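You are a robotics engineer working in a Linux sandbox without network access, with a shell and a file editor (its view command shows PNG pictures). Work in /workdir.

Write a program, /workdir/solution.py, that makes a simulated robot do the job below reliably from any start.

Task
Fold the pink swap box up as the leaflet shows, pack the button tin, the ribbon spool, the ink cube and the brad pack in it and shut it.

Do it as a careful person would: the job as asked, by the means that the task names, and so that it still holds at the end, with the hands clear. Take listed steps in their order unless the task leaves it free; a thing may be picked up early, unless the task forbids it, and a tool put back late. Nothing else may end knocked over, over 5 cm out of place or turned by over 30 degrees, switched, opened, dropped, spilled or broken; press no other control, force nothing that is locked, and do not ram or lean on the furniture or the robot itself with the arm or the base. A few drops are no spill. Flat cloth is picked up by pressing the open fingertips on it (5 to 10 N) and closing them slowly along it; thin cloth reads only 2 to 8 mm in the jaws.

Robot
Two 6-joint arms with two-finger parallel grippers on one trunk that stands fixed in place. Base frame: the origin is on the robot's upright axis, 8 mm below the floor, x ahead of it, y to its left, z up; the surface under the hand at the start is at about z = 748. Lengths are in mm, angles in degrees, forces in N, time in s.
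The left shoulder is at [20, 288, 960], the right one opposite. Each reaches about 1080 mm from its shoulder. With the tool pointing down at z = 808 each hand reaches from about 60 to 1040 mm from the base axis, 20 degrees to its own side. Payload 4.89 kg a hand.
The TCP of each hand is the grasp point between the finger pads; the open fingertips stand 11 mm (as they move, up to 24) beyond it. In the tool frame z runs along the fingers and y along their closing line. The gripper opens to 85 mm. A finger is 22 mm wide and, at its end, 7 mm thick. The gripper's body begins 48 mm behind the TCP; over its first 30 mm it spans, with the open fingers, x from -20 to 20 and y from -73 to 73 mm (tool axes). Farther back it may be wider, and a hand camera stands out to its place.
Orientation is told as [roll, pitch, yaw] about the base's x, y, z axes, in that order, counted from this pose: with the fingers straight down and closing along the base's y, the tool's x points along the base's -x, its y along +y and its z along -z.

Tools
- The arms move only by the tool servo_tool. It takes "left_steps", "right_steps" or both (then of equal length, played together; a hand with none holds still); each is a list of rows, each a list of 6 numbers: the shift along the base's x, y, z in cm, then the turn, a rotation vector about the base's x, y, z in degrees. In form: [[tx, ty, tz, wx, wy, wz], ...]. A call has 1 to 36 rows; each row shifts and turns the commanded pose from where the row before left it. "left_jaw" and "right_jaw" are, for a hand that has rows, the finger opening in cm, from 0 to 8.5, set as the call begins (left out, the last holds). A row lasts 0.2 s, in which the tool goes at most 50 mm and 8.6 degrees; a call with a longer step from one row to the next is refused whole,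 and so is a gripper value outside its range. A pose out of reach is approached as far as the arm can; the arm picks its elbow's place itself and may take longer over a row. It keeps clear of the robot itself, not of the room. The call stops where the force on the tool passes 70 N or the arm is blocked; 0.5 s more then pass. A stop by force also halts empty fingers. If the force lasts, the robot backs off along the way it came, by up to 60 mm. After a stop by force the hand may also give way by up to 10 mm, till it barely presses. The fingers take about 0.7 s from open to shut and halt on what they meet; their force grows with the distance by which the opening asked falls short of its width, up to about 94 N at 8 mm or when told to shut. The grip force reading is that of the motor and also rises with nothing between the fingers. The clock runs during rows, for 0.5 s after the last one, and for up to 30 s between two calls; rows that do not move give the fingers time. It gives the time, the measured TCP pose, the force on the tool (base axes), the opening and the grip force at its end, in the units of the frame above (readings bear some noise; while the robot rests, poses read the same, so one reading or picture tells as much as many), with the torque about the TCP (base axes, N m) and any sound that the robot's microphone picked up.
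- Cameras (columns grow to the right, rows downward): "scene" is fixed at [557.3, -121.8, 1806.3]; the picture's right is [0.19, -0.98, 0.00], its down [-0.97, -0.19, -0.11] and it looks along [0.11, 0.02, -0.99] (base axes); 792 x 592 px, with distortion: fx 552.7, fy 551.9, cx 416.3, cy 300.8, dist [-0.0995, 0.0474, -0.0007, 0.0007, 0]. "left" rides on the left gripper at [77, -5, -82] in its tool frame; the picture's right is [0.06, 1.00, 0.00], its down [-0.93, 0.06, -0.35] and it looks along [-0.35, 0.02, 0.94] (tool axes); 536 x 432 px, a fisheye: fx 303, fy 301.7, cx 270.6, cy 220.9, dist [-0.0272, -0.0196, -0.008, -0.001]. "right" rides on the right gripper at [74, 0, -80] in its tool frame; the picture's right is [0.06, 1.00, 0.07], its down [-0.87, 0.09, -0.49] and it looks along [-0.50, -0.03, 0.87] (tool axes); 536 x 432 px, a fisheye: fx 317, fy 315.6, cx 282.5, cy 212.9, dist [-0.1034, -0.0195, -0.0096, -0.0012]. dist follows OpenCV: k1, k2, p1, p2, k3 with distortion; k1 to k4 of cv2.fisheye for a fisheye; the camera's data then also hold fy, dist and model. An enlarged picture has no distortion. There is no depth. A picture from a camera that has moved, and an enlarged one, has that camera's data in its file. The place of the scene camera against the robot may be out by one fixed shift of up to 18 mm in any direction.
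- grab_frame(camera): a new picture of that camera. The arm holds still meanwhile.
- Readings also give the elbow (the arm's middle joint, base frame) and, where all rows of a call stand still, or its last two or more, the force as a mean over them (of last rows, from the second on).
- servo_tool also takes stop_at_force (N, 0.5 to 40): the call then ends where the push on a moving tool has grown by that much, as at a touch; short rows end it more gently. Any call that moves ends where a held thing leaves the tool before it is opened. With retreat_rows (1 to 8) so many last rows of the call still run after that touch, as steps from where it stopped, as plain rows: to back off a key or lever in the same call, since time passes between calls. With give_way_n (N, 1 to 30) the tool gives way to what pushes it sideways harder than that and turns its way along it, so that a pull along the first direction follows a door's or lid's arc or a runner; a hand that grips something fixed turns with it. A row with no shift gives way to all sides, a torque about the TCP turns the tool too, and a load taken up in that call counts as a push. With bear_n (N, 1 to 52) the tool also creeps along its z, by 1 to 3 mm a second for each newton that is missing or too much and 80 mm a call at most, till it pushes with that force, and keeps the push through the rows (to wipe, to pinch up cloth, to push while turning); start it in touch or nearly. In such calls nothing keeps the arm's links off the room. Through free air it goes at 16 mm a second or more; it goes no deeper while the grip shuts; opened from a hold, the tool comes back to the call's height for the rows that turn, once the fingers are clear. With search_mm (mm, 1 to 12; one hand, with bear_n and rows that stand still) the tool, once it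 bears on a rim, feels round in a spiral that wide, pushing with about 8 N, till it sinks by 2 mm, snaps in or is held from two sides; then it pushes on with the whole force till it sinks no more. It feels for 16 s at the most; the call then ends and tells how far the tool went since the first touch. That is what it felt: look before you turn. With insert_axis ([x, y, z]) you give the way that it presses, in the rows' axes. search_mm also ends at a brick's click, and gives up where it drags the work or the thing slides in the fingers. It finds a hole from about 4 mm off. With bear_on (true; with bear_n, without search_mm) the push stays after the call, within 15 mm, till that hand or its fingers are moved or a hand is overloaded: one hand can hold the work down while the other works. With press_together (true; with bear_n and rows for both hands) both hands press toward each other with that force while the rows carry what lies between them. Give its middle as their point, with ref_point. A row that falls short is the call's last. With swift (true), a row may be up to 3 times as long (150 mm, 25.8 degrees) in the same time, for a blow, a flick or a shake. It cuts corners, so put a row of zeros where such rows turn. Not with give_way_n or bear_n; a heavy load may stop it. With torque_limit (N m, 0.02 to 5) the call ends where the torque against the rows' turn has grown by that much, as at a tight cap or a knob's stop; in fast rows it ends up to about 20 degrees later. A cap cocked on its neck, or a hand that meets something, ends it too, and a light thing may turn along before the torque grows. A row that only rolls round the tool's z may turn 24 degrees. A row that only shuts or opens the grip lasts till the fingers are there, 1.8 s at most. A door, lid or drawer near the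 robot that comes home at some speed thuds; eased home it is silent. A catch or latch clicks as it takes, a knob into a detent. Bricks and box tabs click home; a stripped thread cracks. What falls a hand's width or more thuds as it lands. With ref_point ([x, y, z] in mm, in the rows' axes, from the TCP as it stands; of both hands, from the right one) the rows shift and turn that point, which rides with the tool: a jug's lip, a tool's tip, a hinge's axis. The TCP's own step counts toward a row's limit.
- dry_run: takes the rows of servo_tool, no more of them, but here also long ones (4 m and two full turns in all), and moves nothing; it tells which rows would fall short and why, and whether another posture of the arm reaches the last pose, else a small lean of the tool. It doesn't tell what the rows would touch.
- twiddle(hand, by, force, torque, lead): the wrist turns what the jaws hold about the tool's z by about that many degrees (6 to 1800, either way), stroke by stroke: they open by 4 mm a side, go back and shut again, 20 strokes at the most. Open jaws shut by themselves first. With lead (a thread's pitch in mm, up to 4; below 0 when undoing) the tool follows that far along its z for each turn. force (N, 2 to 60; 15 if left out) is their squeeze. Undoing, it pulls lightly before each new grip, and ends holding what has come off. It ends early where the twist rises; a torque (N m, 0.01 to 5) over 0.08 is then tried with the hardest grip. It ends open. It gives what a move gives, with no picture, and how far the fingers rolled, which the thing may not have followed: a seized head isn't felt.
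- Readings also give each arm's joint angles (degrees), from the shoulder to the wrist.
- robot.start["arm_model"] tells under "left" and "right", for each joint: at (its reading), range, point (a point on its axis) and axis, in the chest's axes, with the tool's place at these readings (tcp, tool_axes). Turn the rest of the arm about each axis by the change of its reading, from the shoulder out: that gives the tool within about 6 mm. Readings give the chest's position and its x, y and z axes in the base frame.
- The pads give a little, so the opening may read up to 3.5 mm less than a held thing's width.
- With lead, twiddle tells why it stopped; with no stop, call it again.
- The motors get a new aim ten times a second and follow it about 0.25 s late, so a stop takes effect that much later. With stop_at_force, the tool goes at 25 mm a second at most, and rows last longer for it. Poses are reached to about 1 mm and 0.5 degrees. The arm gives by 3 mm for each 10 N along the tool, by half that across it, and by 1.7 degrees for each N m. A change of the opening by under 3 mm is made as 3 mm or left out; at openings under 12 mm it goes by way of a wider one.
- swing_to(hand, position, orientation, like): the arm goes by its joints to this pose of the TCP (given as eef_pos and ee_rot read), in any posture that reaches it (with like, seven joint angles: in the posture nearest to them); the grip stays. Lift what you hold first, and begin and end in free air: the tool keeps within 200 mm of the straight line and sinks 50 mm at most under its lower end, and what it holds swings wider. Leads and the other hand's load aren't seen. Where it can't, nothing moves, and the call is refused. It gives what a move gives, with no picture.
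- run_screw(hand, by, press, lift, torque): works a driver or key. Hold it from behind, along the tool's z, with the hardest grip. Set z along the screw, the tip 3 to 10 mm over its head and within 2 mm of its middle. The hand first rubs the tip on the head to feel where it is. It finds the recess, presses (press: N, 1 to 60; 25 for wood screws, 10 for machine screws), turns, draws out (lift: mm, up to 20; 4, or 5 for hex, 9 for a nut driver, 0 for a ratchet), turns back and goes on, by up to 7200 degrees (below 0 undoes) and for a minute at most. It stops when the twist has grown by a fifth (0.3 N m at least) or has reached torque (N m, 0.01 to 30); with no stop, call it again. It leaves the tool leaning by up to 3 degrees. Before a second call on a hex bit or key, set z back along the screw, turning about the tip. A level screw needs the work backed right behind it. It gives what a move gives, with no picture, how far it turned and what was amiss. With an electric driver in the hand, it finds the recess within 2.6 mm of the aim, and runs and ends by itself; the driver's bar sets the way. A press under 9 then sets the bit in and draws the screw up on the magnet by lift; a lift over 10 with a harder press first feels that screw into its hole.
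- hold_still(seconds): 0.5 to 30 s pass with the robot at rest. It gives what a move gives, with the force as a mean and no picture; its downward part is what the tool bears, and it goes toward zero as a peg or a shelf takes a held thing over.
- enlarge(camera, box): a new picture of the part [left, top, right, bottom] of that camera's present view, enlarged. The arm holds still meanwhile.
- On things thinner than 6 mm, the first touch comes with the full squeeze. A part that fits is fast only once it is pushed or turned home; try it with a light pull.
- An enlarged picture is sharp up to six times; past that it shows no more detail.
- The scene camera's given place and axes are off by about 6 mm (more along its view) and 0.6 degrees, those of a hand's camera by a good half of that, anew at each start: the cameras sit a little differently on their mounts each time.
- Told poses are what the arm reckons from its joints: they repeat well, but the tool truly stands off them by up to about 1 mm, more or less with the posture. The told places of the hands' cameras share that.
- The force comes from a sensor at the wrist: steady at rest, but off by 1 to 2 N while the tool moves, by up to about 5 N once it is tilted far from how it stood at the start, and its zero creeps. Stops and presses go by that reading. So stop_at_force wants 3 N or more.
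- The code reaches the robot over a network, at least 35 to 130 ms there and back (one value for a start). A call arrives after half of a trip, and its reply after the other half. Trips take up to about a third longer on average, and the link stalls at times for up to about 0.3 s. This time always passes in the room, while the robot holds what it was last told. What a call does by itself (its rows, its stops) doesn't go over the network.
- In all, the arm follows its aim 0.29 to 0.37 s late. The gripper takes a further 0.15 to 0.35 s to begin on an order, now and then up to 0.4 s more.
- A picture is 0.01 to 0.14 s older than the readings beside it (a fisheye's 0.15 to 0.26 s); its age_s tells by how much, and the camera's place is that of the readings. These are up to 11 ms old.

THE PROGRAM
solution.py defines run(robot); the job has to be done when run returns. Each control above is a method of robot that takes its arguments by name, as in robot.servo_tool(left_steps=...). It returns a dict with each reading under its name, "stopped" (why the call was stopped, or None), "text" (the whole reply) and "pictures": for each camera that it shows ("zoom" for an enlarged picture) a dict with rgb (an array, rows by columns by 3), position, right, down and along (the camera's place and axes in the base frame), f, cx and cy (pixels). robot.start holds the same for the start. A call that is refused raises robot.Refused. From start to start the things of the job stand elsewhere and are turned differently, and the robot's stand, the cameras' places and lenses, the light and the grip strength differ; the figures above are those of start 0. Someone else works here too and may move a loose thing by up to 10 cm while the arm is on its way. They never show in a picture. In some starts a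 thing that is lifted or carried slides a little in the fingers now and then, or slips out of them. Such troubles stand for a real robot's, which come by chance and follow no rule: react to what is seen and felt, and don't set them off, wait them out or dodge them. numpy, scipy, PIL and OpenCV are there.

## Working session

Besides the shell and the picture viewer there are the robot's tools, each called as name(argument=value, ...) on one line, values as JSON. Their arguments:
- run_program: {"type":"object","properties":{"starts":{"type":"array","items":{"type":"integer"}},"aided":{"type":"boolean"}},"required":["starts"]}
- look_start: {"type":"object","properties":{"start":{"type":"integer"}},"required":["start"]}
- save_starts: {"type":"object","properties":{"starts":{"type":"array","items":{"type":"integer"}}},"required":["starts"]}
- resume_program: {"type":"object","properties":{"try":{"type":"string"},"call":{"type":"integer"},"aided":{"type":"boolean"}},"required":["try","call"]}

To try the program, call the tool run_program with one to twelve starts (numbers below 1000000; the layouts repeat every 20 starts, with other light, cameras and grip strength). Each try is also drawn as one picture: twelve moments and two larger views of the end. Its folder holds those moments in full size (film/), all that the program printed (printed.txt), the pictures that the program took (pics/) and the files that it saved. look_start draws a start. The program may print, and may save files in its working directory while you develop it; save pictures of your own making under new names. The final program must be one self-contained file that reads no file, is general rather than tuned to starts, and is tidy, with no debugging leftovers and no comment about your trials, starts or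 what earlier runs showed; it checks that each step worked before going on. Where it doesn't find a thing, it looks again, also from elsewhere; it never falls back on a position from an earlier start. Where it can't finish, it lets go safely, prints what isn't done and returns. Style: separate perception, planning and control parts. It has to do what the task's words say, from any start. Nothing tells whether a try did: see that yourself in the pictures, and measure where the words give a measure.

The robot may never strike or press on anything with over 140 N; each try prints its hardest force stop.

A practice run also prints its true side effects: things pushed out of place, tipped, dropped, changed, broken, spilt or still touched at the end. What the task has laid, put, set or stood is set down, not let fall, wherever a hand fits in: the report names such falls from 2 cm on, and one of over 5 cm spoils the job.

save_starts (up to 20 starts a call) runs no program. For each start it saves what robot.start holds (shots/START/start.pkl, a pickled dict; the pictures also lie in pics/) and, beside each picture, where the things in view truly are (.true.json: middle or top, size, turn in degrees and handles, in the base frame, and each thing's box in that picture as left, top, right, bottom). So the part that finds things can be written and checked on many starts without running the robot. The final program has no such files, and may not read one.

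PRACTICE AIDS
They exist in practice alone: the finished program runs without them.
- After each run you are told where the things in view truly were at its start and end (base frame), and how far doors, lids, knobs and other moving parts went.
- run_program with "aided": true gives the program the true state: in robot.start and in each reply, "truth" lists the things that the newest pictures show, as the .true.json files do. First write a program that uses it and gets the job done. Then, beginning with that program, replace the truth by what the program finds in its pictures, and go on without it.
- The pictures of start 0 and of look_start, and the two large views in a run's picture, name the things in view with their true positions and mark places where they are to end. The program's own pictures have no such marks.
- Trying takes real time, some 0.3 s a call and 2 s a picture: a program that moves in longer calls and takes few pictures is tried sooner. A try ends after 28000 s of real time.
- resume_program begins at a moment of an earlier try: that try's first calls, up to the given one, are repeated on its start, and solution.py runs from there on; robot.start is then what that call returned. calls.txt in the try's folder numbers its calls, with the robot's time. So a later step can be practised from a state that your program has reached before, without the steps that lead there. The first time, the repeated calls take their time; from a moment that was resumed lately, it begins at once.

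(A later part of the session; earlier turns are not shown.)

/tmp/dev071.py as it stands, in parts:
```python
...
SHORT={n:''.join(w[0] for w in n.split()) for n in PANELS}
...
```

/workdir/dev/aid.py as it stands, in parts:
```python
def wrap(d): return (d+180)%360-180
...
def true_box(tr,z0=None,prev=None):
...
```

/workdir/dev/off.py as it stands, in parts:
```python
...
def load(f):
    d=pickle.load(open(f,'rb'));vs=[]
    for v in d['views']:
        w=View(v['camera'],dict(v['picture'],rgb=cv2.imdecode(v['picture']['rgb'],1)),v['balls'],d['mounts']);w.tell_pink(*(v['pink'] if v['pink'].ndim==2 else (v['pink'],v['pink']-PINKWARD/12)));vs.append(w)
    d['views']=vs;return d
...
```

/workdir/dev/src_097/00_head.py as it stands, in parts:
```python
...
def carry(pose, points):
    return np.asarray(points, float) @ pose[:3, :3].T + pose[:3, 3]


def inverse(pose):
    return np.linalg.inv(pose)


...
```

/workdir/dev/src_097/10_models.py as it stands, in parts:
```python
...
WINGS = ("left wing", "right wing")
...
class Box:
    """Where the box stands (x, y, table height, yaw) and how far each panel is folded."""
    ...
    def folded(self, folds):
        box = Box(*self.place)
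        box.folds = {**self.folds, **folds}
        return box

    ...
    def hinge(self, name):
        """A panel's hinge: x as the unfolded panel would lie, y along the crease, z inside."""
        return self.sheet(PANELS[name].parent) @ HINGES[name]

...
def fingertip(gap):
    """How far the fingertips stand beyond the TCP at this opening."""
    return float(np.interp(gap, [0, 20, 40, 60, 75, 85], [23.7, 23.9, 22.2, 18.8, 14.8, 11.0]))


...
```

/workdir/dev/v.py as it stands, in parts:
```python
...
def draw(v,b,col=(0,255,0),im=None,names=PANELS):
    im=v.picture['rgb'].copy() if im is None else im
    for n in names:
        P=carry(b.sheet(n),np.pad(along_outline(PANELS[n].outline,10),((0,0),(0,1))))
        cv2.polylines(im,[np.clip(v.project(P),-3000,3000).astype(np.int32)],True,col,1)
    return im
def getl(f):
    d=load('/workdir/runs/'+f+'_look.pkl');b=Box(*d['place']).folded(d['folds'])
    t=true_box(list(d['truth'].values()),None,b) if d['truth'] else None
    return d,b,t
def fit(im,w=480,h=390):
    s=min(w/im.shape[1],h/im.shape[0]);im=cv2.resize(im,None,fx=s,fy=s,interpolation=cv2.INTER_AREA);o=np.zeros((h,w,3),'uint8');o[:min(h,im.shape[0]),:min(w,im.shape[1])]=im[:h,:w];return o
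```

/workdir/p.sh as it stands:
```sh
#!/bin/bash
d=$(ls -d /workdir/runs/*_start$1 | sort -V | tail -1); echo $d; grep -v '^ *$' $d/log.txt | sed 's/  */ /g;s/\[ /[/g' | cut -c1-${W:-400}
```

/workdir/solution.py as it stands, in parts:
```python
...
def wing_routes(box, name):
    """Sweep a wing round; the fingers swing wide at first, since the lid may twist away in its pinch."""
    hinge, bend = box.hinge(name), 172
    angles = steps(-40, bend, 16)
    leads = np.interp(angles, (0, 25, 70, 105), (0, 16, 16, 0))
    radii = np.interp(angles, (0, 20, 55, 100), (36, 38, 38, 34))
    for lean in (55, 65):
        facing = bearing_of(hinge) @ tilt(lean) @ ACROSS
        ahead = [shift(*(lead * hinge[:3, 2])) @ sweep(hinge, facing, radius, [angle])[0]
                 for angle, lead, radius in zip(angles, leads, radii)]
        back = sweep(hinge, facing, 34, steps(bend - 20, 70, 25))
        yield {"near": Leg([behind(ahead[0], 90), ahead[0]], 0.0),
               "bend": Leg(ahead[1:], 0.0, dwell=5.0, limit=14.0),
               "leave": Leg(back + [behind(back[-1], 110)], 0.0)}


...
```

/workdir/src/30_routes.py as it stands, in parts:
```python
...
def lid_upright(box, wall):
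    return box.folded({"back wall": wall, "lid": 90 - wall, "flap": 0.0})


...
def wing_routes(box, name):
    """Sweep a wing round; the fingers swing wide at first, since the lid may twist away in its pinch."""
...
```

```bash
cd /workdir && cat src/21_seebox.py; cat dev/aid.py | head -50; cat dev/t_look2.py | head -40
```

```text
# ======================================================================================
# Perception: the box
# ======================================================================================
# The card's faces are pink and its cut edges grey, so the model is fitted to the lines
# along which pink ends.

SURE, CERTAIN = 0.55, 0.75
Rim = namedtuple("Rim", "flat outward cut")
Marks = namedtuple("Marks", "panel flat place across along")


def panel_rim(name, stride=8.0):
    corners = at_height(PANELS[name].outline)
    flat, outward = [], []
    for start, end in zip(corners, np.roll(corners, -1, axis=0)):
        count = int(np.linalg.norm(end - start) / stride)
        flat += [start + (end - start) * (k + 0.5) / count for k in range(count)]
        outward += [np.cross(unit(end - start), Z)] * count
    flat, outward = np.array(flat), np.array(outward)
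    joined = [other for other in PANELS if other == PANELS[name].parent or name == PANELS[other].parent]
    crease = np.any([on_panel(other, flat + outward) for other in joined], axis=0)
    return Rim(flat + outward * crease[:, None], outward, ~crease)


RIMS = {name: panel_rim(name) for name in PANELS}


def family(names):
    """The panels and all that hang on them."""
    children = [name for name in PANELS if PANELS[name].parent in names and name not in names]
    return family([*names, *children]) if children else list(names)


def first_hit(sheets, eye, points):
    """How far behind each point its line of sight first meets card; infinite if it meets none."""
    depth = np.full(len(points), np.inf)
    for name, sheet in sheets.items():
        start, ends = carry(inverse(sheet), eye), carry(inverse(sheet), points)
        part = start[2] / (start[2] - ends[:, 2] + 1e-9)
        hit = on_panel(name, start + part[:, None] * (ends - start)) & (part > 0)
        depth = np.where(hit, np.minimum(depth, part), depth)
    return (depth - 1) * np.linalg.norm(points - eye, axis=1)


def rim_marks(sheets, eye):
    """Marks round the faces that a camera sees, and how wide the cut edge beside each looks."""
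    parts = []
    for name, sheet in sheets.items():
        rim = RIMS[name]
        flat = rim.flat + Z * CARD / 2 * np.sign((eye - sheet[:3, 3]) @ sheet[:3, 2])
        place, outward = carry(sheet, flat), rim.outward @ sheet[:3, :3].T
        sight, along = unit(place - eye), np.cross(sheet[:3, 2], outward)
        across = unit(np.cross(along, sight))
        face = (across * outward).sum(axis=1, keepdims=True)
        edge = -CARD * rim.cut * (sight * outward).sum(axis=1)
        panel = np.full(len(flat), list(PANELS).index(name))
        columns = panel, flat, place, across * np.sign(face), along, edge
        parts.append([column[np.abs(face[:, 0]) > 0.1] for column in columns])
    *columns, edge = map(np.concatenate, zip(*parts))
    return Marks(*columns), edge


def visible_marks(box, view, names):
    """The marks of these panels which nothing hides and beyond which no pink follows."""
    sheets, eye = {name: box.sheet(name) for name in PANELS}, view.pose[:3, 3]
    marks, edge = rim_marks({name: sheets[name] for name in names}, eye)
    inner, outer = marks.place - 2.5 * marks.across, marks.place + 4 * marks.across
    within, beyond = first_hit(sheets, eye, np.vstack([inner, outer])).reshape(2, -1)
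    keep = (within > -8) & (np.isinf(beyond) | (beyond > 0) & (edge > 1.5))
    keep &= view.shows(inner) & view.shows(outer)
    return Marks(*(column[keep] for column in marks))


def edge_offsets(view, marks, reach):
    """How far from each mark the pink ends, and how plainly."""
    offsets = np.arange(-reach - 2, reach + 2.1, 0.5)
    probes = (marks.place[:, None, None] + offsets[:, None] * marks.across[:, None, None]
              + np.array([-3, -1, 1, 3])[:, None, None] * marks.along[:, None, None])
    profile = view.sample(view.pinkness, probes).mean(axis=1)
    fall = -8 * ndimage.gaussian_filter1d(profile, 2.0, order=1, mode="nearest")
    best = (fall * np.exp(-0.5 * (offsets / reach) ** 2))[:, 1:-1].argmax(axis=1)
    before, top, after = (fall[np.arange(len(best)), best + k] for k in range(3))
    fraction = np.clip(0.5 * (after - before) / np.maximum(2 * top - before - after, 1e-6), -2, 2)
    return offsets[best + 1] + 0.5 * fraction, top


class BoxFit:
    """Fits the box's place and folds, and on request the cameras' mounts, to some views."""

    def __init__(self, box, views, folds=(), names=PANELS, height=0.05, mounts=()):
        self.box, self.views, self.names = box.moved(), views, names
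        self.folds, self.cameras = list(folds), list(mounts)
        loose = {"scene": [8.0, 8.0, 10.0, 0.6, 0.6, 0.6]}
        self.slack = np.hstack([[50, 50, height, 20], [10] * len(folds)]
                               + [loose.get(camera, [3.5] * 3 + [0.35] * 3) for camera in self.cameras])
        known = [box.place, [box.folds[name] for name in folds]]
        self.values = np.hstack(known + [views[0].mounts[camera] for camera in self.cameras])
        self.prior = np.hstack(known + [np.zeros(6)] * len(self.cameras))

    def apply(self, values):
        self.box.place, folds, mounts = np.split(values, [4, 4 + len(self.folds)])
        self.box.folds.update(zip(self.folds, folds))
        self.views[0].mounts.update(zip(self.cameras, mounts.reshape(-1, 6)))

    def misses(self, values, matches):
        self.apply(values)
        sheets = np.array([self.box.sheet(name) for name in PANELS])
        misses = []
        for view, marks, target, normal in matches:
            sheet = sheets[marks.panel]
            place = np.einsum("kij,kj->ki", sheet[:, :3, :3], marks.flat) + sheet[:, :3, 3]
            misses.append(((view.project(place) - target) * normal).sum(axis=1))
        return np.concatenate(misses)

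    def step(self, reach):
        matches, plain = [], []
        for view in self.views:
            marks = visible_marks(self.box, view, self.names)
            offset, fall = edge_offsets(view, marks, reach)
            pixel = view.project(marks.place)
            normal = view.project(marks.place + marks.across) - pixel
            matches.append((view, marks, pixel + offset[:, None] * normal,
                            normal / (normal ** 2).sum(axis=1, keepdims=True)))
            plain.append(np.clip(4 * fall - 0.5, 0, 1))
        miss = self.misses(self.values, matches)
        slopes = np.array([self.misses(self.values + nudge, matches) - miss
                           for nudge in 0.01 * np.eye(len(self.values))]) / 0.01
        weighted = slopes * np.concatenate(plain) / (1 + (3 * miss / reach) ** 2) / 4
        self.values = self.values - np.linalg.solve(
            weighted @ slopes.T + np.diag(self.slack ** -2.0),
            weighted @ miss + (self.values - self.prior) / self.slack ** 2)
        self.apply(self.values)

    def run(self, reaches=(8, 5, 3, 3)):
        for reach in reaches:
            self.step(reach)
        return self.box


def agreement(box, views, names=PANELS):
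    """The share of these panels' rims at which the pictures show the pink to end."""
    found = [edge_offsets(view, visible_marks(box, view, names), 4) for view in views]
    offset, fall = map(np.concatenate, zip(*found))
    return ((np.abs(offset) < 2.5) & (fall > 0.15)).sum() / (len(fall) + 3)


def rim_scores(sheets, view, probe):
    """For each shape that some panels may take, how plainly the pink ends at their rims."""
    scores = 0.0
    for name, sheet in sheets.items():
        axes, normal = sheet[:, :3, :3].transpose(0, 2, 1), sheet[:, None, :3, 2]
        middle, outward = RIMS[name].flat @ axes + sheet[:, None, :3, 3], RIMS[name].outward @ axes
        sight = middle - view.pose[:3, 3]
        side = -np.sign((sight * normal).sum(axis=-1, keepdims=True))
        across = side * unit(np.cross(sight, np.cross(normal, outward)))
        place = middle + side * normal * CARD / 2
        inner, outer = place - (probe + 0.5) * across, place + probe * across
        fall = view.sample(view.pinkness, inner) - view.sample(view.pinkness, outer)
        scores += (fall * view.shows(place)).sum(axis=1)
    return scores


def cover_scores(box, sheets, view, shrink=4):
    """For each shape that some panels may take, the area of pink less other colours that they add."""
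    def outlines(name, sheet):
        rim = at_height(along_outline(PANELS[name].outline, 60.0))
        pixels = view.project(rim @ sheet[:, :3, :3].transpose(0, 2, 1) + sheet[:, None, :3, 3])
        return np.rint(np.clip(pixels, -4000, 4000) / shrink).astype(np.int32)

    def filled(polygons):
        mask = np.zeros(gain.shape, np.float32)
        for polygon in polygons:
            cv2.fillPoly(mask, [polygon], 1.0)
        return mask

    gain = ((2 * view.pinkness - 1) * view.clear)[::shrink, ::shrink]
    gain *= 1 - filled(outlines(name, box.sheet(name)[None])[0] for name in PANELS if name not in sheets)
    cell = shrink * np.linalg.norm(view.pose[:3, 3] - box.place[:3]) / view.picture["f"]
    shapes = zip(*(outlines(name, sheet) for name, sheet in sheets.items()))
    return cell ** 2 * np.array([np.vdot(gain, filled(polygons)) for polygons in shapes])


def scan_folds(box, views, ranges):
    """Try out all the given fold angles and keep those which agree best with the pictures.

    Where these tell little, the angles that the model has already are preferred.
    """
    names = family(ranges)
    extent = max(sum(PANELS[name].length for name in names if name not in WINGS + EARS), 50)
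    probe = max(1.5, extent * np.radians(max(angles.step for angles in ranges.values())) / 2)
    shapes = [box.folded(dict(zip(ranges, angles))) for angles in itertools.product(*ranges.values())]
    sheets = {name: np.array([shape.sheet(name) for shape in shapes]) for name in names}
    scores = sum(rim_scores(sheets, view, probe) + cover_scores(box, sheets, view) / 100 for view in views)
    surprise = [max(abs(shape.folds[name] - box.folds[name]) for name in ranges) / 12 for shape in shapes]
    return shapes[(scores + 3 * np.exp(-np.square(surprise))).argmax()]


def lid_fold(box, views):
    """The fold of a nearly shut lid: that at which all views agree best on where its label is."""
    label = level_grid(PANEL_POINTS["lid"].mean(axis=0) - CARD / 2 * Z, 64, 1.5)

    def likeness(fold):
        points = carry(box.folded({"lid": fold}).sheet("lid"), label)
        prints = [(view.sample(view.pinkness, points) - 0.5) * view.shows(points) for view in views]
        return sum(np.vdot(*pair) for pair in itertools.combinations(prints, 2))

    return max(range(60, 102), key=likeness)


def search_box(box, views, half, yaws, cell=4.0):
    """Find the box in its present shape anywhere within half of its place."""
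    grid = level_grid(box.place[:3], half + 340, cell)
    fields = []
    for view in views:
        slope = np.array(np.gradient(blur(view.sample(view.chroma @ PINKWARD, grid), 1.5)))
        slope *= ndimage.binary_erosion(view.shows(grid), iterations=3) / np.hypot(np.hypot(*slope), 0.1)
        fields.append(-blur(np.gradient(slope[0], axis=0) + np.gradient(slope[1], axis=1), 1.0))
    best = -np.inf, box
    for yaw in yaws:
        shape, score = box.moved(yaw=yaw), 0.0
        for view, field in zip(views, fields):
            shadow = np.zeros((181, 181), np.float32)
            for name, panel in PANELS.items():
                corners = view.cast(carry(shape.sheet(name), at_height(panel.outline)), box.place[2])
                cells = (corners - box.place[:3])[:, 1::-1] / cell + 90
                cv2.fillPoly(shadow, [np.rint(cells).astype(np.int32)], 1.0)
            score = score + correlate(field, shadow)
        if score.max() > best[0]:
            best = score.max(), shape.moved(*(grid[peak(score)] - box.place[:3])[:2])
    return best[1]


def track_box(box, views, scans=(), settled=()):
    """Bring the model up to date; None if the box is lost.

    The scans give the folds that may have changed much; the settled ones cannot have changed.
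    """
    loose = family([name for ranges in scans for name in ranges])
    firm = [name for name in PANELS if name not in loose]
    bent = [name for name in firm if abs(box.folds.get(name, 0)) > 10 and name not in settled]
    found = BoxFit(box, views, bent, firm).run((10, 6, 3))
    if agreement(found, views, firm) < CERTAIN:
        moved = BoxFit(search_box(box, views, 140, range(-60, 61, 4)), views, bent, firm).run((10, 6, 3))
        found = max(found, moved, key=lambda fit: agreement(fit, views, firm))
        if agreement(found, views, firm) < SURE:
            return None
    scanned, free = found, bent + [name for name in loose if name not in settled]
    for ranges in scans:
        scanned = scan_folds(scanned, views, ranges)
    fits = [BoxFit(shape, views, free).run() for shape in dict.fromkeys((scanned, found))]
    return max(fits, key=lambda fit: agreement(fit, views, loose or firm))



def wrap(d): return (d+180)%360-180
import time,pickle
np.set_printoptions(precision=1,suppress=True,linewidth=200)
TN={'lid flap':'flap','left lid wing':'left wing','right lid wing':'right wing'}
SHORT={n:''.join(w[0] for w in n.split()) for n in PANELS}
PIV={'back wall':(0,81.5),'front wall':(0,-81.5),'left side':(-91.5,0),'right side':(91.5,0)}
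def true_box(tr,z0=None,prev=None):
    A=[];B=[];folds={};y0=None
    for x in tr:
        n=x['name'][14:]
        if x['name']=='pink swap box':A.append((0,0));B.append(x['centre'][:2]);zz=x['foot_top_z'][0];y0=x['yaw'];tl=x['tilt']
        elif n in PIV:A.append(PIV[n]);B.append(x['pivot'][:2])
        if 'moves' in x: folds[TN.get(n,n)]=x['now']
    if y0 is None:
        b=prev.folded(folds);b.seen=folds;b.tilt=-1;return b
    A=np.array(A,float)@[1,1j];B=np.array(B,float)@[1,1j]
    a=np.angle(np.sum((B-B.mean())*np.conj(A-A.mean()))+3300*np.exp(1j*np.radians(y0)));c=B.mean()-A.mean()*np.exp(1j*a)
    b=Box(c.real,c.imag,zz if z0 is None else z0,np.degrees(a))
    if prev: b.folds.update(prev.folds)
    b.folds.update(folds);b.seen=folds;b.tilt=tl
    return b
def show(b,keys=None):
    return '%s t%g '%(b.place,getattr(b,'tilt',0))+' '.join('%s=%.0f'%(SHORT[n],v) for n,v in b.folds.items() if n in getattr(b,'seen',b.folds) and (keys is None or SHORT[n] in keys.split()))
def zoom(robot,P,half,name):
    c=robot.start.setdefault('pictures',{}).get('scene')
    if c is None: c=robot.start['pictures']['scene']=robot.grab_frame(camera='scene')['pictures']['scene']
    d=np.array(P)-c['position'];z=d@c['along'];u=c['f']*(d@c['right'])/z+c['cx'];v=c['f']*(d@c['down'])/z+c['cy'];k=half*c['f']/z
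    r=robot.enlarge(camera='scene',box=[int(max(0,u-k*4/3)),int(max(0,v-k)),int(min(792,u+k*4/3)),int(min(592,v+k))])
    cv2.imwrite(name+'.jpg',r['pictures']['zoom']['rgb'][...,::-1]);return r
def snap(robot,cam,name):
    r=robot.grab_frame(camera=cam);cv2.imwrite(name+'.jpg',r['pictures'][cam]['rgb'][...,::-1]);return r
def patch_start(robot):
    rg=[[-170,170],[-95,112],[0,0],[2,164],[-66,273],[-170,170],[-175,175]]
    robot.start.setdefault('arm_model',{'left':{'point':[[60,420,0]],'range':rg},'right':{'point':[[60,-420,0]],'range':rg}})
exec(open('/workdir/dev/v.py').read())
from multiprocessing import Pool
def one(f):
    d,box,t=getl(f[5:-9]);views,scans,settled=d['views'],d['scans'],d['settled']
    if t is None or not scans: return None
    loose = family([name for ranges in scans for name in ranges])
    firm = [name for name in PANELS if name not in loose]
    bent = [name for name in firm if abs(box.folds.get(name, 0)) > 10 and name not in settled]
    found = BoxFit(box, views, bent, firm).run((10, 6, 3))
    if agreement(found, views, firm) < SURE: return None
    sc=found
    for ranges in scans: sc = scan_folds(sc, views, ranges)
    free=bent + [name for name in loose if name not in settled];out=[]
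    for s in (sc,found):
        x=BoxFit(s,views,free).run();e={n:x.folds[n]-v for n,v in t.seen.items() if n in loose and n not in settled}
        k=max(e,key=lambda n:abs(e[n]),default=None);out.append((agreement(x,views),agreement(x,views,loose),k and SHORT[k],e.get(k,0)))
    return f[5:-9],len(views),out
R=[r for r in Pool(2).map(one,sorted(glob.glob('runs/0[78]*/*_look.pkl')),4) if r];pickle.dump(R,open('/tmp/look2.pkl','wb'));print(len(R))
```

```bash
cd /workdir && for s in 300 305 306 309 301 307; do echo "== $s"; W=420 ./p.sh $s | sed -n '/^# shape_lid/,/^# pack/p' | head -7 | sed 's/spin [lr] [lr]w [0-9-]* [0-9-]* \(\[[^]]*\] \)\?spin.* gl/gl/' | tr '\n' ' ' | cut -c1-620; echo; done; cat dev/v.py; grep -ho "away \[[^]]*\] *t[0-9] [a-z=0-9 ]*" runs/0[89]*/log.txt runs/100*/log.txt | grep -o "bw=.* f=[0-9]*" | sort | uniq -c
```

```text
== 300
# shape_lid t=374 c204 gl 1.0 0.82 stage 38 press r 36N l: [1 -1 1] tow -0.1mm -2N grip 27N dwell 2N 35N bw=87  L17 0.91 bw=68 l=22  spin l lw 38 45 l: [1 0 2] dwell 4N 6N lw=158 r: [-1 -1 1]   L18 0.89 f=3 lw=91  spin l rw 36 -135 l: [1 1 4] dwell 2N 2N rw=5 r: [2 1 0]   L19 err [-0.4 2.1 -1.1 -0.2] 0.89 rw=5  spin l rw 39 0 l: [0 0 5] dwell 4N 5N rw=155 r: [2 1 0]  

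== 305
# shape_lid t=391 c215 gl 0.3 0.91 stage 38 press r 32N l: [-1 1 1] tow 1.6mm -3N grip 63N dwell 3N 34N f=-1 l=4 iw=85 wt=94 bw=87  L24 0.77 wt=90(-4) bw=68 l=21 f=-1 lw=-5(-5) rw=1  spin l lw 38 45 l: [0 0 1] dwell 2N 3N lw=6 l=19 bw=71 wt=94 r: [0 -1 1]   L25 0.88 wt=90(-4) bw=65(-6) l=26(+7) f=-3(-4) lw=126(+121) rw=-2  spin l rw 38 -60 l: [0 -1 1] dwell 3N 7N rw=152 lw=6 wt=94 r: [0 -3 0]   L26 0.74 wt=90(-4) bw=72 l=16 f=-1 lw=88(+82) rw=88  spin l f 35 30 l: [-1 -1 0]  

== 306
# shape_lid t=472 c284 gl 0.9 0.81 stage 39 press l 29N r: [2 -1 0] tow -0.2mm -4N grip 19N dwell 30N 4N f=-2 iw=85 wt=94 l=10 bw=82  L22 0.89 wt=90(-4) bw=62 l=28(+4) lw=2  spin r lw 37 45 [0. 15.] r: [0 0 0] dwell 5N 4N lw=153 wt=94 l: [-2 -1 0]   L23 0.96 wt=90(-4) lw=87  spin r rw 36 -135 r: [0 0 0] dwell 3N 1N wt=94 l: [2 0 2]   L24 0.89 wt=90(-4) bw=68 l=22 f=-2 lw=91 rw=90(+89)  spin r f 14 150 r: [0 0 0]  

== 309
# shape_lid t=405 c229 gl 0.4 0.92 stage 39 press r 32N l: [0 2 2] tow 0.0mm -4N grip 18N dwell 6N 32N f=-4 iw=85 wt=94 l=15 bw=79  L24 0.95 wt=90(-4) bw=54 l=36  spin l lw 37 75 [45. 30.] l: [0 1 0] dwell 4N 3N lw=152 l=40 wt=94 r: [2 -1 1]   L25 0.87 wt=90(-4) bw=50 l=39 lw=86 rw=-1  spin l rw 38 -60 l: [0 0 0] dwell 0N 2N wt=94 r: [1 -1 -1]   L26 0.86 wt=90(-4) bw=53 l=36 f=2 lw=89 rw=0  spin l rw 39 0 l: [0 0 0] dwell 4N 5N rw=149 wt=94 r: [0 -1 -1]  

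== 301
# shape_lid t=376 c208 gl 1.1 0.92 stage 39 press r 29N l: [-1 1 0] tow 2.0mm -13N grip 86N dwell 6N 28N f=-1 iw=86 wt=93 l=3 bw=88  L20 0.91 bw=58 l=32 f=-1  spin l lw 39 15 l: [1 0 2] dwell 5N 5N lw=155 wt=93 r: [-1 1 -1]   L21 err [2.3 -0.1 0.3 -0.3] 0.95 lw=92 rw=-2  spin l rw 36 -135 l: [1 0 4] dwell 4N 4N rw=155 wt=93 r: [-1 -1 0]   L22 0.90 f=5(+5) lw=89 rw=85(-5)  spin l f 34 60 l: [1 0 2]  

== 307
# shape_lid t=370 c206 gl 0.5 0.88 stage 39 press r 34N l: [0 2 2] tow -0.0mm -3N grip 67N dwell 5N 32N f=-2 l=3 bw=89  L17 0.84 bw=54 l=36 f=-0  spin l lw 38 30 l: [1 0 2] dwell 4N 4N lw=155 l=35 bw=56 r: [1 2 2]   L18 0.91 lw=96(+6)  spin l rw 33 -75 l: [0 0 3] dwell 3N 6N rw=156 r: [1 1 -4]   L19 0.86 bw=57 l=33 f=3 lw=92 rw=89  spin l f 34 60 l: [1 1 0]  

exec(open('/workdir/dev/off.py').read())
def draw(v,b,col=(0,255,0),im=None,names=PANELS):
    im=v.picture['rgb'].copy() if im is None else im
    for n in names:
        P=carry(b.sheet(n),np.pad(along_outline(PANELS[n].outline,10),((0,0),(0,1))))
        cv2.polylines(im,[np.clip(v.project(P),-3000,3000).astype(np.int32)],True,col,1)
    return im
def getl(f):
    d=load('/workdir/runs/'+f+'_look.pkl');b=Box(*d['place']).folded(d['folds'])
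    t=true_box(list(d['truth'].values()),None,b) if d['truth'] else None
    return d,b,t
def fit(im,w=480,h=390):
    s=min(w/im.shape[1],h/im.shape[0]);im=cv2.resize(im,None,fx=s,fy=s,interpolation=cv2.INTER_AREA);o=np.zeros((h,w,3),'uint8');o[:min(h,im.shape[0]),:min(w,im.shape[1])]=im[:h,:w];return o
      1 bw=86 l=79 f=90
      4 bw=86 l=79 f=92
     17 bw=86 l=80 f=92
      1 bw=87 l=78 f=93
      2 bw=87 l=80 f=93
```

```bash
cd /workdir && sed -n 1,100p src/10_models.py
```

```text
# ======================================================================================
# Model of the box
# ======================================================================================

CARD = 3.0
SIDES = ("left side", "right side")
EARS = ("left front ear", "left back ear", "right front ear", "right back ear")
WINGS = ("left wing", "right wing")
FRONT = ("front wall", "wall top", "inner wall")
TRAY = SIDES + EARS + FRONT

# In the flat blank x runs to its right side and y to the lid, from the middle of the base.
# A panel leaves its hinge along its bearing and ends at its length.
Panel = namedtuple("Panel", "parent hinge bearing length outline")


def blank_panels():
    def mirrored(points):
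        return [(-x, y) for x, y in reversed(points)]

    middle = {
        "base": (None, 0.0, 0, 0.0, [(91.5, -81.5), (91.5, 81.5)]),
        "front wall": ("base", -81.5, -90, 50.2, [(92.5, -131.7), (92.5, -81.5)]),
        "wall top": ("front wall", -131.7, -90, 6.6, [(89.0, -138.3), (89.5, -131.7)]),
        "inner wall": ("wall top", -138.3, -90, 47.2, [(85.4, -185.5), (89.0, -138.3)]),
        "back wall": ("base", 81.5, 90, 50.3, [(92.5, 81.5), (92.5, 131.8)]),
        "lid": ("back wall", 131.8, 90, 152.8, [(87.0, 131.8), (87.0, 284.6)]),
        "flap": ("lid", 284.6, 90, 42.2, [(82.5, 284.6), (70.0, 326.8)]),
    }
    ear = [(95.5, 78.3), (139.7, 78.3), (139.7, 118.5), (129.5, 137.4), (95.5, 137.4)]
    wing = [(87.0, 138.0), (96.0, 139.3), (103.5, 144.0), (111.0, 153.0), (121.0, 168.0),
            (129.2, 184.0), (129.2, 261.5), (87.0, 279.0)]
    side = [(91.5, -78.3), (141.8, -78.3), (141.8, 78.3), (91.5, 78.3)]
    paired = {
        "side": ("base", (91.5, 0.0), 0, 50.3, side),
        "front ear": ("side", (91.5, -78.3), -90, 59.1, [(x, -y) for x, y in reversed(ear)]),
        "back ear": ("side", (91.5, 78.3), 90, 59.1, ear),
        "wing": ("lid", (87.0, 220.0), 0, 42.2, wing),
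    }
    panels = {name: Panel(parent, (0.0, y), bearing, length, np.array(half + mirrored(half)))
              for name, (parent, y, bearing, length, half) in middle.items()}
    for name, (parent, (x, y), bearing, length, outline) in paired.items():
        left, right = SIDES if parent == "side" else (parent, parent)
        panels["left " + name] = Panel(left, (-x, y), 180 - bearing, length,
                                       np.array(mirrored(outline)))
        panels["right " + name] = Panel(right, (x, y), bearing, length, np.array(outline))
    return panels


PANELS = blank_panels()


def on_panel(name, points, margin=0.0):
    """Which points of the flat blank lie on this panel."""
    return outside(PANELS[name].outline, points) <= margin


def panel_points(name, stride=12.0):
    corners = PANELS[name].outline
    low, high = corners.min(axis=0), corners.max(axis=0)
    grid = np.mgrid[low[0]:high[0]:stride, low[1]:high[1]:stride].reshape(2, -1).T
    return at_height(np.vstack([grid[on_panel(name, grid, -stride / 3)], along_outline(corners, stride)]))


PANEL_POINTS = {name: panel_points(name) for name in PANELS}
HINGES = {name: shift(*panel.hinge) @ turn(Z, panel.bearing) for name, panel in PANELS.items()}


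class Box:
    """Where the box stands (x, y, table height, yaw) and how far each panel is folded."""

    def __init__(self, x, y, z, yaw):
        self.place = np.array([x, y, z, yaw], float)
        self.folds = {name: 0.0 for name in PANELS if name != "base"}

    @property
    def pose(self):
        return shift(*self.place[:3]) @ turn(Z, self.place[3])

    def folded(self, folds):
        box = Box(*self.place)
        box.folds = {**self.folds, **folds}
        return box

    def moved(self, x=0.0, y=0.0, yaw=0.0):
        box = self.folded({})
        box.place += x, y, 0.0, yaw
        return box

    def hinge(self, name):
        """A panel's hinge: x as the unfolded panel would lie, y along the crease, z inside."""
        return self.sheet(PANELS[name].parent) @ HINGES[name]

    def sheet(self, name):
        """The pose that carries a panel's middle plane from the flat blank to where it is."""
        if name == "base":
            return self.pose @ shift(z=CARD / 2)
        return self.hinge(name) @ turn(Y, -self.folds[name]) @ inverse(HINGES[name])

    def reach(self, name, radius=None):
```

```bash
cd /workdir && cat > dev/t_wing.py <<'E'
exec(open('/workdir/dev/v.py').read())
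import sys
for f in sorted(sum([glob.glob('runs/%s*/*_look.pkl'%p) for p in sys.argv[1:]],[])):
    d=pickle.load(open(f,'rb'))
    w=[n for r in d['scans'] for n in r if n in WINGS]
    if len(w)!=1: continue
    w=w[0];b=Box(*d['place']).folded(d['folds']);t=true_box(list(d['truth'].values()),None,b)
    tw=d['truth'].get('pink swap box '+w.replace('wing','lid wing'))
    if not tw: continue
    H=inverse(b.hinge(w))
    print(f[5:-9],SHORT[w],'now %.0f'%tw['now'],'pivot',carry(H,tw['pivot']),'box',(H[:3,:3]@(t.place-b.place)[:3]),'yaw %.1f'%wrap(t.place-b.place)[3],'bw %.0f'%b.folds['back wall'])
E
python3 dev/t_wing.py 100 096; python3 - <<'E'
exec(open('/workdir/dev/v.py').read())
b=lid_upright(Box(0,0,0,0),55);H=inverse(b.hinge('right wing'))
for r in wing_routes(b,'right wing'):
    print(np.array([carry(H@p,(0,0,fingertip(0)))[[0,2]] for p in r['near'].poses[1:]+r['bend'].poses]).T, (H@r['bend'].poses[0])[:3,:3].round(2).tolist())
E
```

```text
096_start104/018 lw now 97 pivot [-1.2 11.  -0.7] box [-0.7 -0.7 -0.9] yaw -0.2 bw 66
096_start104/019 rw now 95 pivot [ -2.  -11.2  -0.6] box [-1.1  0.7 -0.3] yaw 0.2 bw 67
096_start106/020 lw now 98 pivot [ 1.  11.  -0.3] box [ 1.   0.1 -1.8] yaw -0.2 bw 70
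096_start106/021 rw now 99 pivot [  0.8 -11.3   0.5] box [ 0.3 -0.1 -0.9] yaw -0.3 bw 71
096_start108/020 lw now 97 pivot [0.1 9.7 0.2] box [-0.1 -0.1 -2.8] yaw 0.3 bw 49
096_start108/021 rw now 100 pivot [ 7.  -8.2  0.4] box [ 6.6  0.1 -3.1] yaw -0.2 bw 50
096_start109/023 lw now 100 pivot [-1.  11.1  1.5] box [-1.1  0.2  0.3] yaw 0.3 bw 59
096_start109/024 rw now 96 pivot [ -1.4 -13.1  -0.9] box [-2.8 -0.1  1. ] yaw -0.3 bw 62
096_start111/018 lw now 98 pivot [0.3 9.6 1.2] box [-0.  -0.  -1.3] yaw -0.1 bw 51
096_start111/019 rw now 97 pivot [-1.3 -9.3 -0.7] box [-0.7  0.  -2.4] yaw 0.1 bw 52
096_start112/019 lw now 98 pivot [-0.5 12.6  0.2] box [-0.5  0.9  1.8] yaw -0.1 bw 56
096_start112/020 rw now 97 pivot [ -0.6 -11.6  -0.6] box [-0.9 -0.9 -1. ] yaw -0.2 bw 54
096_start113/021 lw now 98 pivot [ 0.4 12.1  1.1] box [ 0.8 -0.4  2.1] yaw -0.2 bw 63
096_start113/022 rw now 98 pivot [ -1.4 -10.8   2. ] box [-1.3  0.4  1.2] yaw -0.1 bw 60
096_start114/020 lw now 100 pivot [ 1.8 10.1  1.4] box [ 0.8 -0.6 -2.6] yaw 0.6 bw 64
096_start114/021 rw now 3 pivot [ -2.9 -10.7  -2.6] box [-1.1  0.6 -1.7] yaw 0.9 bw 65
096_start114/022 rw now 99 pivot [  0.7 -10.5   1. ] box [ 0.1  0.6 -0.7] yaw -0.2 bw 65
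096_start116/020 lw now 98 pivot [ 1.8 11.9 -0.4] box [1.3 1.  0. ] yaw 0.2 bw 57
096_start116/021 rw now 96 pivot [ -1.3 -11.5  -0.9] box [-0.7 -1.   0.6] yaw 0.1 bw 58
096_start118/020 lw now 98 pivot [ 2.  11.6  0.1] box [ 1.7  0.1 -0.4] yaw 0.1 bw 56
096_start118/021 rw now 96 pivot [ -0.1 -10.8  -0.4] box [ 0.3 -0.1 -1. ] yaw 0.2 bw 57
100_start300/018 lw now 92 pivot [-1.7 10.6  2.8] box [-1.5 -1.1  2.7] yaw -0.3 bw 69
100_start300/019 rw now 5 pivot [ -3.3 -10.6  -2.5] box [-2.6  1.1 -3. ] yaw 0.2 bw 69
100_start300/020 rw now 91 pivot [  0.6 -10.2  -0.2] box [ 1.3  1.1 -1.9] yaw 0.4 bw 68
100_start301/021 lw now 90 pivot [-0.7 10.1 -0.3] box [1.7 0.3 1. ] yaw -0.1 bw 61
100_start301/022 rw now 90 pivot [ -0.6 -11.7   0.1] box [-2.5 -0.3  1.6] yaw 0.5 bw 58
100_start302/018 lw now 91 pivot [-0.7 11.   1.2] box [-0.7  0.2 -0.4] yaw 0.1 bw 67
100_start302/019 rw now 89 pivot [ -0.6 -11.6  -1.5] box [-0.4 -0.2 -2. ] yaw 0.0 bw 68
100_start303/020 lw now 91 pivot [ 0.5 12.   0.7] box [ 0.2  0.3 -0.1] yaw -0.1 bw 64
100_start303/021 rw now 91 pivot [ -0.2 -11.5   1.3] box [-2.6 -0.3 -0.7] yaw -0.7 bw 62
100_start305/025 lw now 6 pivot [-1.4  9.5  0.3] box [-0.2 -0.6 -1.3] yaw -0.4 bw 67
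100_start305/026 rw now 89 pivot [  0.1 -10.9  -0.7] box [-0.4  0.7 -0.6] yaw 0.3 bw 69
100_start306/023 lw now 89 pivot [-1.2 11.6  0.6] box [-2.8 -0.3 -0.9] yaw 0.2 bw 64
100_start306/024 rw now 1 pivot [ -2.4 -10.8   1.6] box [-2.8  0.3 -0.4] yaw -0.2 bw 64
100_start307/018 lw now 90 pivot [0.8 7.4 1.6] box [ 1.3 -0.1 -1.1] yaw 0.4 bw 51
100_start307/019 rw now 91 pivot [  0.3 -10.    0.5] box [-1.6  0.1 -2. ] yaw -0.4 bw 52
100_start309/025 lw now 89 pivot [-0.8 13.7  0.1] box [-3.4  0.4  2. ] yaw 0.2 bw 54
100_start309/026 rw now -0 pivot [-3.2 -9.3  0.5] box [-2.6 -0.4 -0.8] yaw -0.2 bw 51
100_start309/027 rw now 87 pivot [ -1.6 -10.1  -0.3] box [-2.9 -0.4 -2.3] yaw -0.3 bw 51
[[ 22.6  28.1  33.5  37.9  39.8  35.1  28.2  19.1   9.4   0.1  -8.8 -16.7 -23.2 -27.9]
 [-35.3 -27.3 -18.2  -4.3  15.7  26.8  34.3  38.6  38.8  45.3  42.5  38.   31.5  23.5]] [[0.0, -0.57, -0.82], [-0.0, 0.82, -0.57], [1.0, 0.0, -0.0]]
[[ 23.7  29.5  34.3  37.3  38.2  34.1  27.1  18.    8.3  -1.   -9.8 -17.8 -24.2 -29.6]
 [-35.3 -27.3 -18.2  -4.3  15.7  26.8  34.3  38.6  38.8  45.3  42.5  38.   31.5  23.5]] [[0.0, -0.42, -0.91], [-0.0, 0.91, -0.42], [1.0, 0.0, 0.0]]
```

```bash
cd /workdir && for r in 088_start102 089* 090* 091* 092* 093* 094* 095*; do for d in runs/$r; do echo "== $d $(grep -A6 '^def wing_routes' $d/solution.py | grep 'leads =\|radii =' | sed 's/np.interp(angles, //; s/  */ /g' | tr '\n' ' ') $(grep -o 'limit=1[0-9].0),$' $d/solution.py | sed -n 2p)"; sed -n '/^# shape_lid/,/^# pack/p' $d/log.txt | tr '\n' ' ' | sed 's/  */ /g; s/: the force on the tool changed[^L]*//g' | grep -o "grip [0-9]*N\|BLOCKED stopped in row [0-9]*\|dwell [0-9N ]* [lr]w=[0-9]*\|moved \[[^]]*\]\|# shape_lid [0-9]" | tr '\n' ' ' | cut -c1-400; echo; done; done; grep -A14 '^def wing_routes' runs/088_start102/solution.py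 | grep "sweep("; python3 dev/t_wing.py 087 088 | awk '{print $1,$2,$4,$6,$7,$8}' | tr -d '[' | awk '{printf "%s:%s ",$3,$4}'
```

```text
== runs/088_start102  leads = (0, 25, 70, 105), (0, 16, 16, 0))  limit=14.0),
grip 16N BLOCKED stopped in row 12 moved [ 30. -107. 9.] # shape_lid 1 grip 16N moved [0. 4. 0.] dwell 3N 3N lw=167 moved [-99. -16. -1.] # shape_lid 2 grip 15N dwell 3N 3N rw=168 moved [5. 2. 0.] 

== runs/089*  

== runs/090*  

== runs/091*  

== runs/092_start102  leads = (0, 25, 70, 105), (0, 16, 16, 0))  limit=14.0),
grip 16N 

== runs/093_start102  leads = (0, 25, 70, 105), (0, 16, 16, 0))  limit=14.0),
grip 16N 

== runs/094_start102  leads = (0, 25, 70, 105), (0, 16, 16, 0))  limit=14.0),
grip 16N BLOCKED stopped in row 13 moved [ 14. -20. 4.] # shape_lid 1 grip 16N dwell 3N 3N lw=168 moved [-15. 19. -1.] # shape_lid 2 grip 16N dwell 3N 4N rw=164 

== runs/095_start102  leads = (0, 25, 70, 105), (0, 16, 16, 0))  radii = (0, 20, 55, 100), (36, 38, 38, 34))  limit=14.0),
grip 16N dwell 6N 4N lw=164 moved [ 1. -13. 0.] # shape_lid 1 grip 16N dwell 5N 6N rw=165 moved [-16. 12. -1.] # shape_lid 2 grip 16N 

                 for lead, pose in zip(leads, sweep(hinge, facing, 34, angles))]
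        back = sweep(hinge, facing, 34, steps(bend - 20, 70, 25))
98:1. 98:-1.8 99:0.1 94:-1.2 100:2. 95:0.4 97:-0.5 97:-0.5 97:-1.9 100:-1.4 98:0.9 98:-1.5 99:1.4 98:-2.5 97:-1.3 97:-1.1 96:-0.9 96:0.7 97:1.6 97:-0.5 98:-1.6 98:-0.7 98:-1.1 93:-5.9 97:-0.7 97:-2.2 98:0.5 98:1.6 97:-0.7 97:0.6 96:-1.1 97:-1.1 98:0.3 95:-2.1 99:-0.5 97:-1.2 99:-1. 96:-1.3 grep: runs/089*/solution.py: No such file or directory
grep: runs/089*/solution.py: No such file or directory
sed: can't read runs/089*/log.txt: No such file or directory
grep: runs/090*/solution.py: No such file or directory
grep: runs/090*/solution.py: No such file or directory
sed: can't read runs/090*/log.txt: No such file or directory
grep: runs/091*/solution.py: No such file or directory
grep: runs/091*/solution.py: No such file or directory
sed: can't read runs/091*/log.txt: No such file or directory
```

```bash
cd /workdir && python3 - <<'E'
exec(open('/workdir/dev/v.py').read())
rows=[]
for f in ('100_start305/025','100_start306/024','100_start305/027','100_start306/025'):
    d,b,t=getl(f);row=[]
    for v in d['views']:
        im=draw(v,b,(255,255,0),names=WINGS);im=draw(v,t,(0,255,0),im,names=WINGS)
        row.append(fit(im,400,330))
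    rows.append(np.hstack(row))
cv2.imwrite('/tmp/w.png',np.vstack([np.hstack(rows[:2]),np.hstack(rows[2:])])[...,::-1])
E
cat src/55_eyes.py; sed -n 25,103p src/20_see.py
```

```text
class Eyes:
    """Takes pictures, and keeps what has been learnt of each camera's mount and colour cast."""

    def __init__(self, rig):
        self.rig, pictures = rig, rig.now["pictures"]
        self.mounts = {camera: np.zeros(6) for camera in pictures}
        self.colours = {camera: np.array([(0.3, 0.05), (0.0, -0.2)], np.float32) for camera in pictures}
        self.first = {camera: self.view(camera, picture) for camera, picture in pictures.items()}
        self.first_poses = {hand: rig.pose(hand) for hand in HANDS}

    def view(self, camera, picture):
        view = View(camera, picture, self.rig.balls(), self.mounts)
        view.tell_pink(*self.colours[camera])
        return view

    def grab(self, camera, points=None):
        """A new picture, enlarged round the points if any are given and they are in sight."""
        if points is not None:
            first = self.first[camera]
            if camera in HANDS:
                points = carry(self.first_poses[camera] @ inverse(self.rig.pose(camera)), points)
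            pixels = np.clip(first.project(points), 0, first.clear.shape[::-1]).astype(int)
            if np.ptp(pixels, axis=0).min() > 60:
                box = [*pixels.min(axis=0).tolist(), *pixels.max(axis=0).tolist()]
                return self.view(camera, self.rig.robot.enlarge(camera=camera, box=box)["pictures"]["zoom"])
        return self.view(camera, self.rig.robot.grab_frame(camera=camera)["pictures"][camera])

    def learn_colours(self, box, views):
        """Learn how the flat box and the table round it look in each camera."""
        card, grid = box.points(), level_grid(box.place[:3], 400, 15).reshape(-1, 3)
        table = grid[np.abs(outside(hull(card), grid) - 30) < 20]
        for camera, colours in self.colours.items():
            own = [view for view in views if view.camera == camera]
            for index, points in enumerate((card, table)):
                samples = np.vstack([view.sample(view.chroma, points)[view.shows(points)] for view in own])
                if len(samples) > 50:
                    colours[index] = np.median(samples, axis=0)
            for view in own:
                view.tell_pink(*colours)



    def project(self, points):
        x, y, z = np.moveaxis(carry(inverse(self.pose), points), -1, 0)
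        lens, spread = self.picture, np.maximum(np.hypot(x, y), 1e-9)
        k = np.zeros(5) if lens.get("dist") is None else lens["dist"]
        angle = np.arctan2(spread, z)
        if lens.get("model") == "fisheye":
            scale = np.where(angle < 1.1, angle * np.polyval([*k[3::-1], 1], angle ** 2), 9) / spread
            u, v = x * scale, y * scale
        else:
            x, y = (np.tan(np.minimum(angle, 1.2)) / spread * part for part in (x, y))
            square = x * x + y * y
            scale = np.polyval([k[4], k[1], k[0], 1], np.minimum(square, 1.3))
            u = x * scale + 2 * k[2] * x * y + k[3] * (square + 2 * x * x)
            v = y * scale + 2 * k[3] * x * y + k[2] * (square + 2 * y * y)
        return np.stack([lens["f"] * u + lens["cx"], (lens.get("fy") or lens["f"]) * v + lens["cy"]], axis=-1)

    def unmasked(self):
        """1 where the picture shows the room, 0 where it shows the robot or the lens's dark rim."""
        clear = np.ones(self.rgb.shape[:2], np.float32)
        if self.picture.get("model") == "fisheye":
            rim = self.project(carry(self.pose, circle(sin(54)) + cos(54) * Z))
            clear = cv2.fillPoly(0 * clear, [rim.astype(np.int32)], 1.0)
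        eye = self.pose[:3, 3]
        for centre, radius in zip(*self.balls):
            sight = unit(centre - eye)
            if np.linalg.norm(centre - eye) > 2 * radius and sight @ self.pose[:3, 2] > 0.3:
                side = unit(np.cross(sight, self.pose[:3, 0]))
                rim = self.project(centre + circle(radius + 3) @ [side, np.cross(sight, side), sight])
                cv2.fillPoly(clear, [np.clip(rim, -5000, 5000).astype(np.int32)], 0.0)
        return clear

    def sample(self, image, points):
        pixels = self.project(points).astype(np.float32)
        shape = pixels.shape[:-1] + image.shape[2:]
        if not pixels.size:
            return np.zeros(shape)
        return cv2.remap(image, pixels.reshape(len(pixels), -1, 2), None, cv2.INTER_LINEAR).reshape(shape)

    def shows(self, points):
        return self.sample(self.clear, points) > 0.99

    def tell_pink(self, pink, table):
        """Scale the colours from 0, for grey and for the table, to 1 for the card."""
        tint, contrast = self.chroma - pink, pink - table
        pinkness = 1 + np.minimum(tint @ PINKWARD, tint @ contrast / max(contrast @ contrast, 0.15 ** 2))
        self.pink, self.pinkness = pink, np.clip(pinkness, 0, 1).astype(np.float32)

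    def cast(self, points, height):
        """Where the lines of sight through the points meet a level plane."""
        eye = self.pose[:3, 3]
        return eye + (points - eye) * (height - eye[2]) / np.minimum(points[..., 2:] - eye[2], -20)


def level_grid(centre, half, cell):
    """Points on a level square about a centre; the first index runs along x, the second along y."""
    x, y = np.meshgrid(*2 * [np.arange(-half, half + cell / 2, cell)], indexing="ij")
    return np.stack([x, y, 0 * x], axis=-1) + centre


def chroma(rgb):
    """Redness and blueness, which hardly change with the brightness."""
    logs = np.log(rgb + 6)
    return np.stack([logs[..., 0] - logs[..., 1], logs[..., 2] - logs[..., 1]], axis=-1)


def blur(image, cells):
    return cv2.GaussianBlur(image.astype(np.float32), (0, 0), cells)


def correlate(image, kernel):
    return cv2.filter2D(image.astype(np.float32), -1, kernel.astype(np.float32),
                        borderType=cv2.BORDER_CONSTANT)


def peak(image):
    return np.unravel_index(image.argmax(), image.shape)
```

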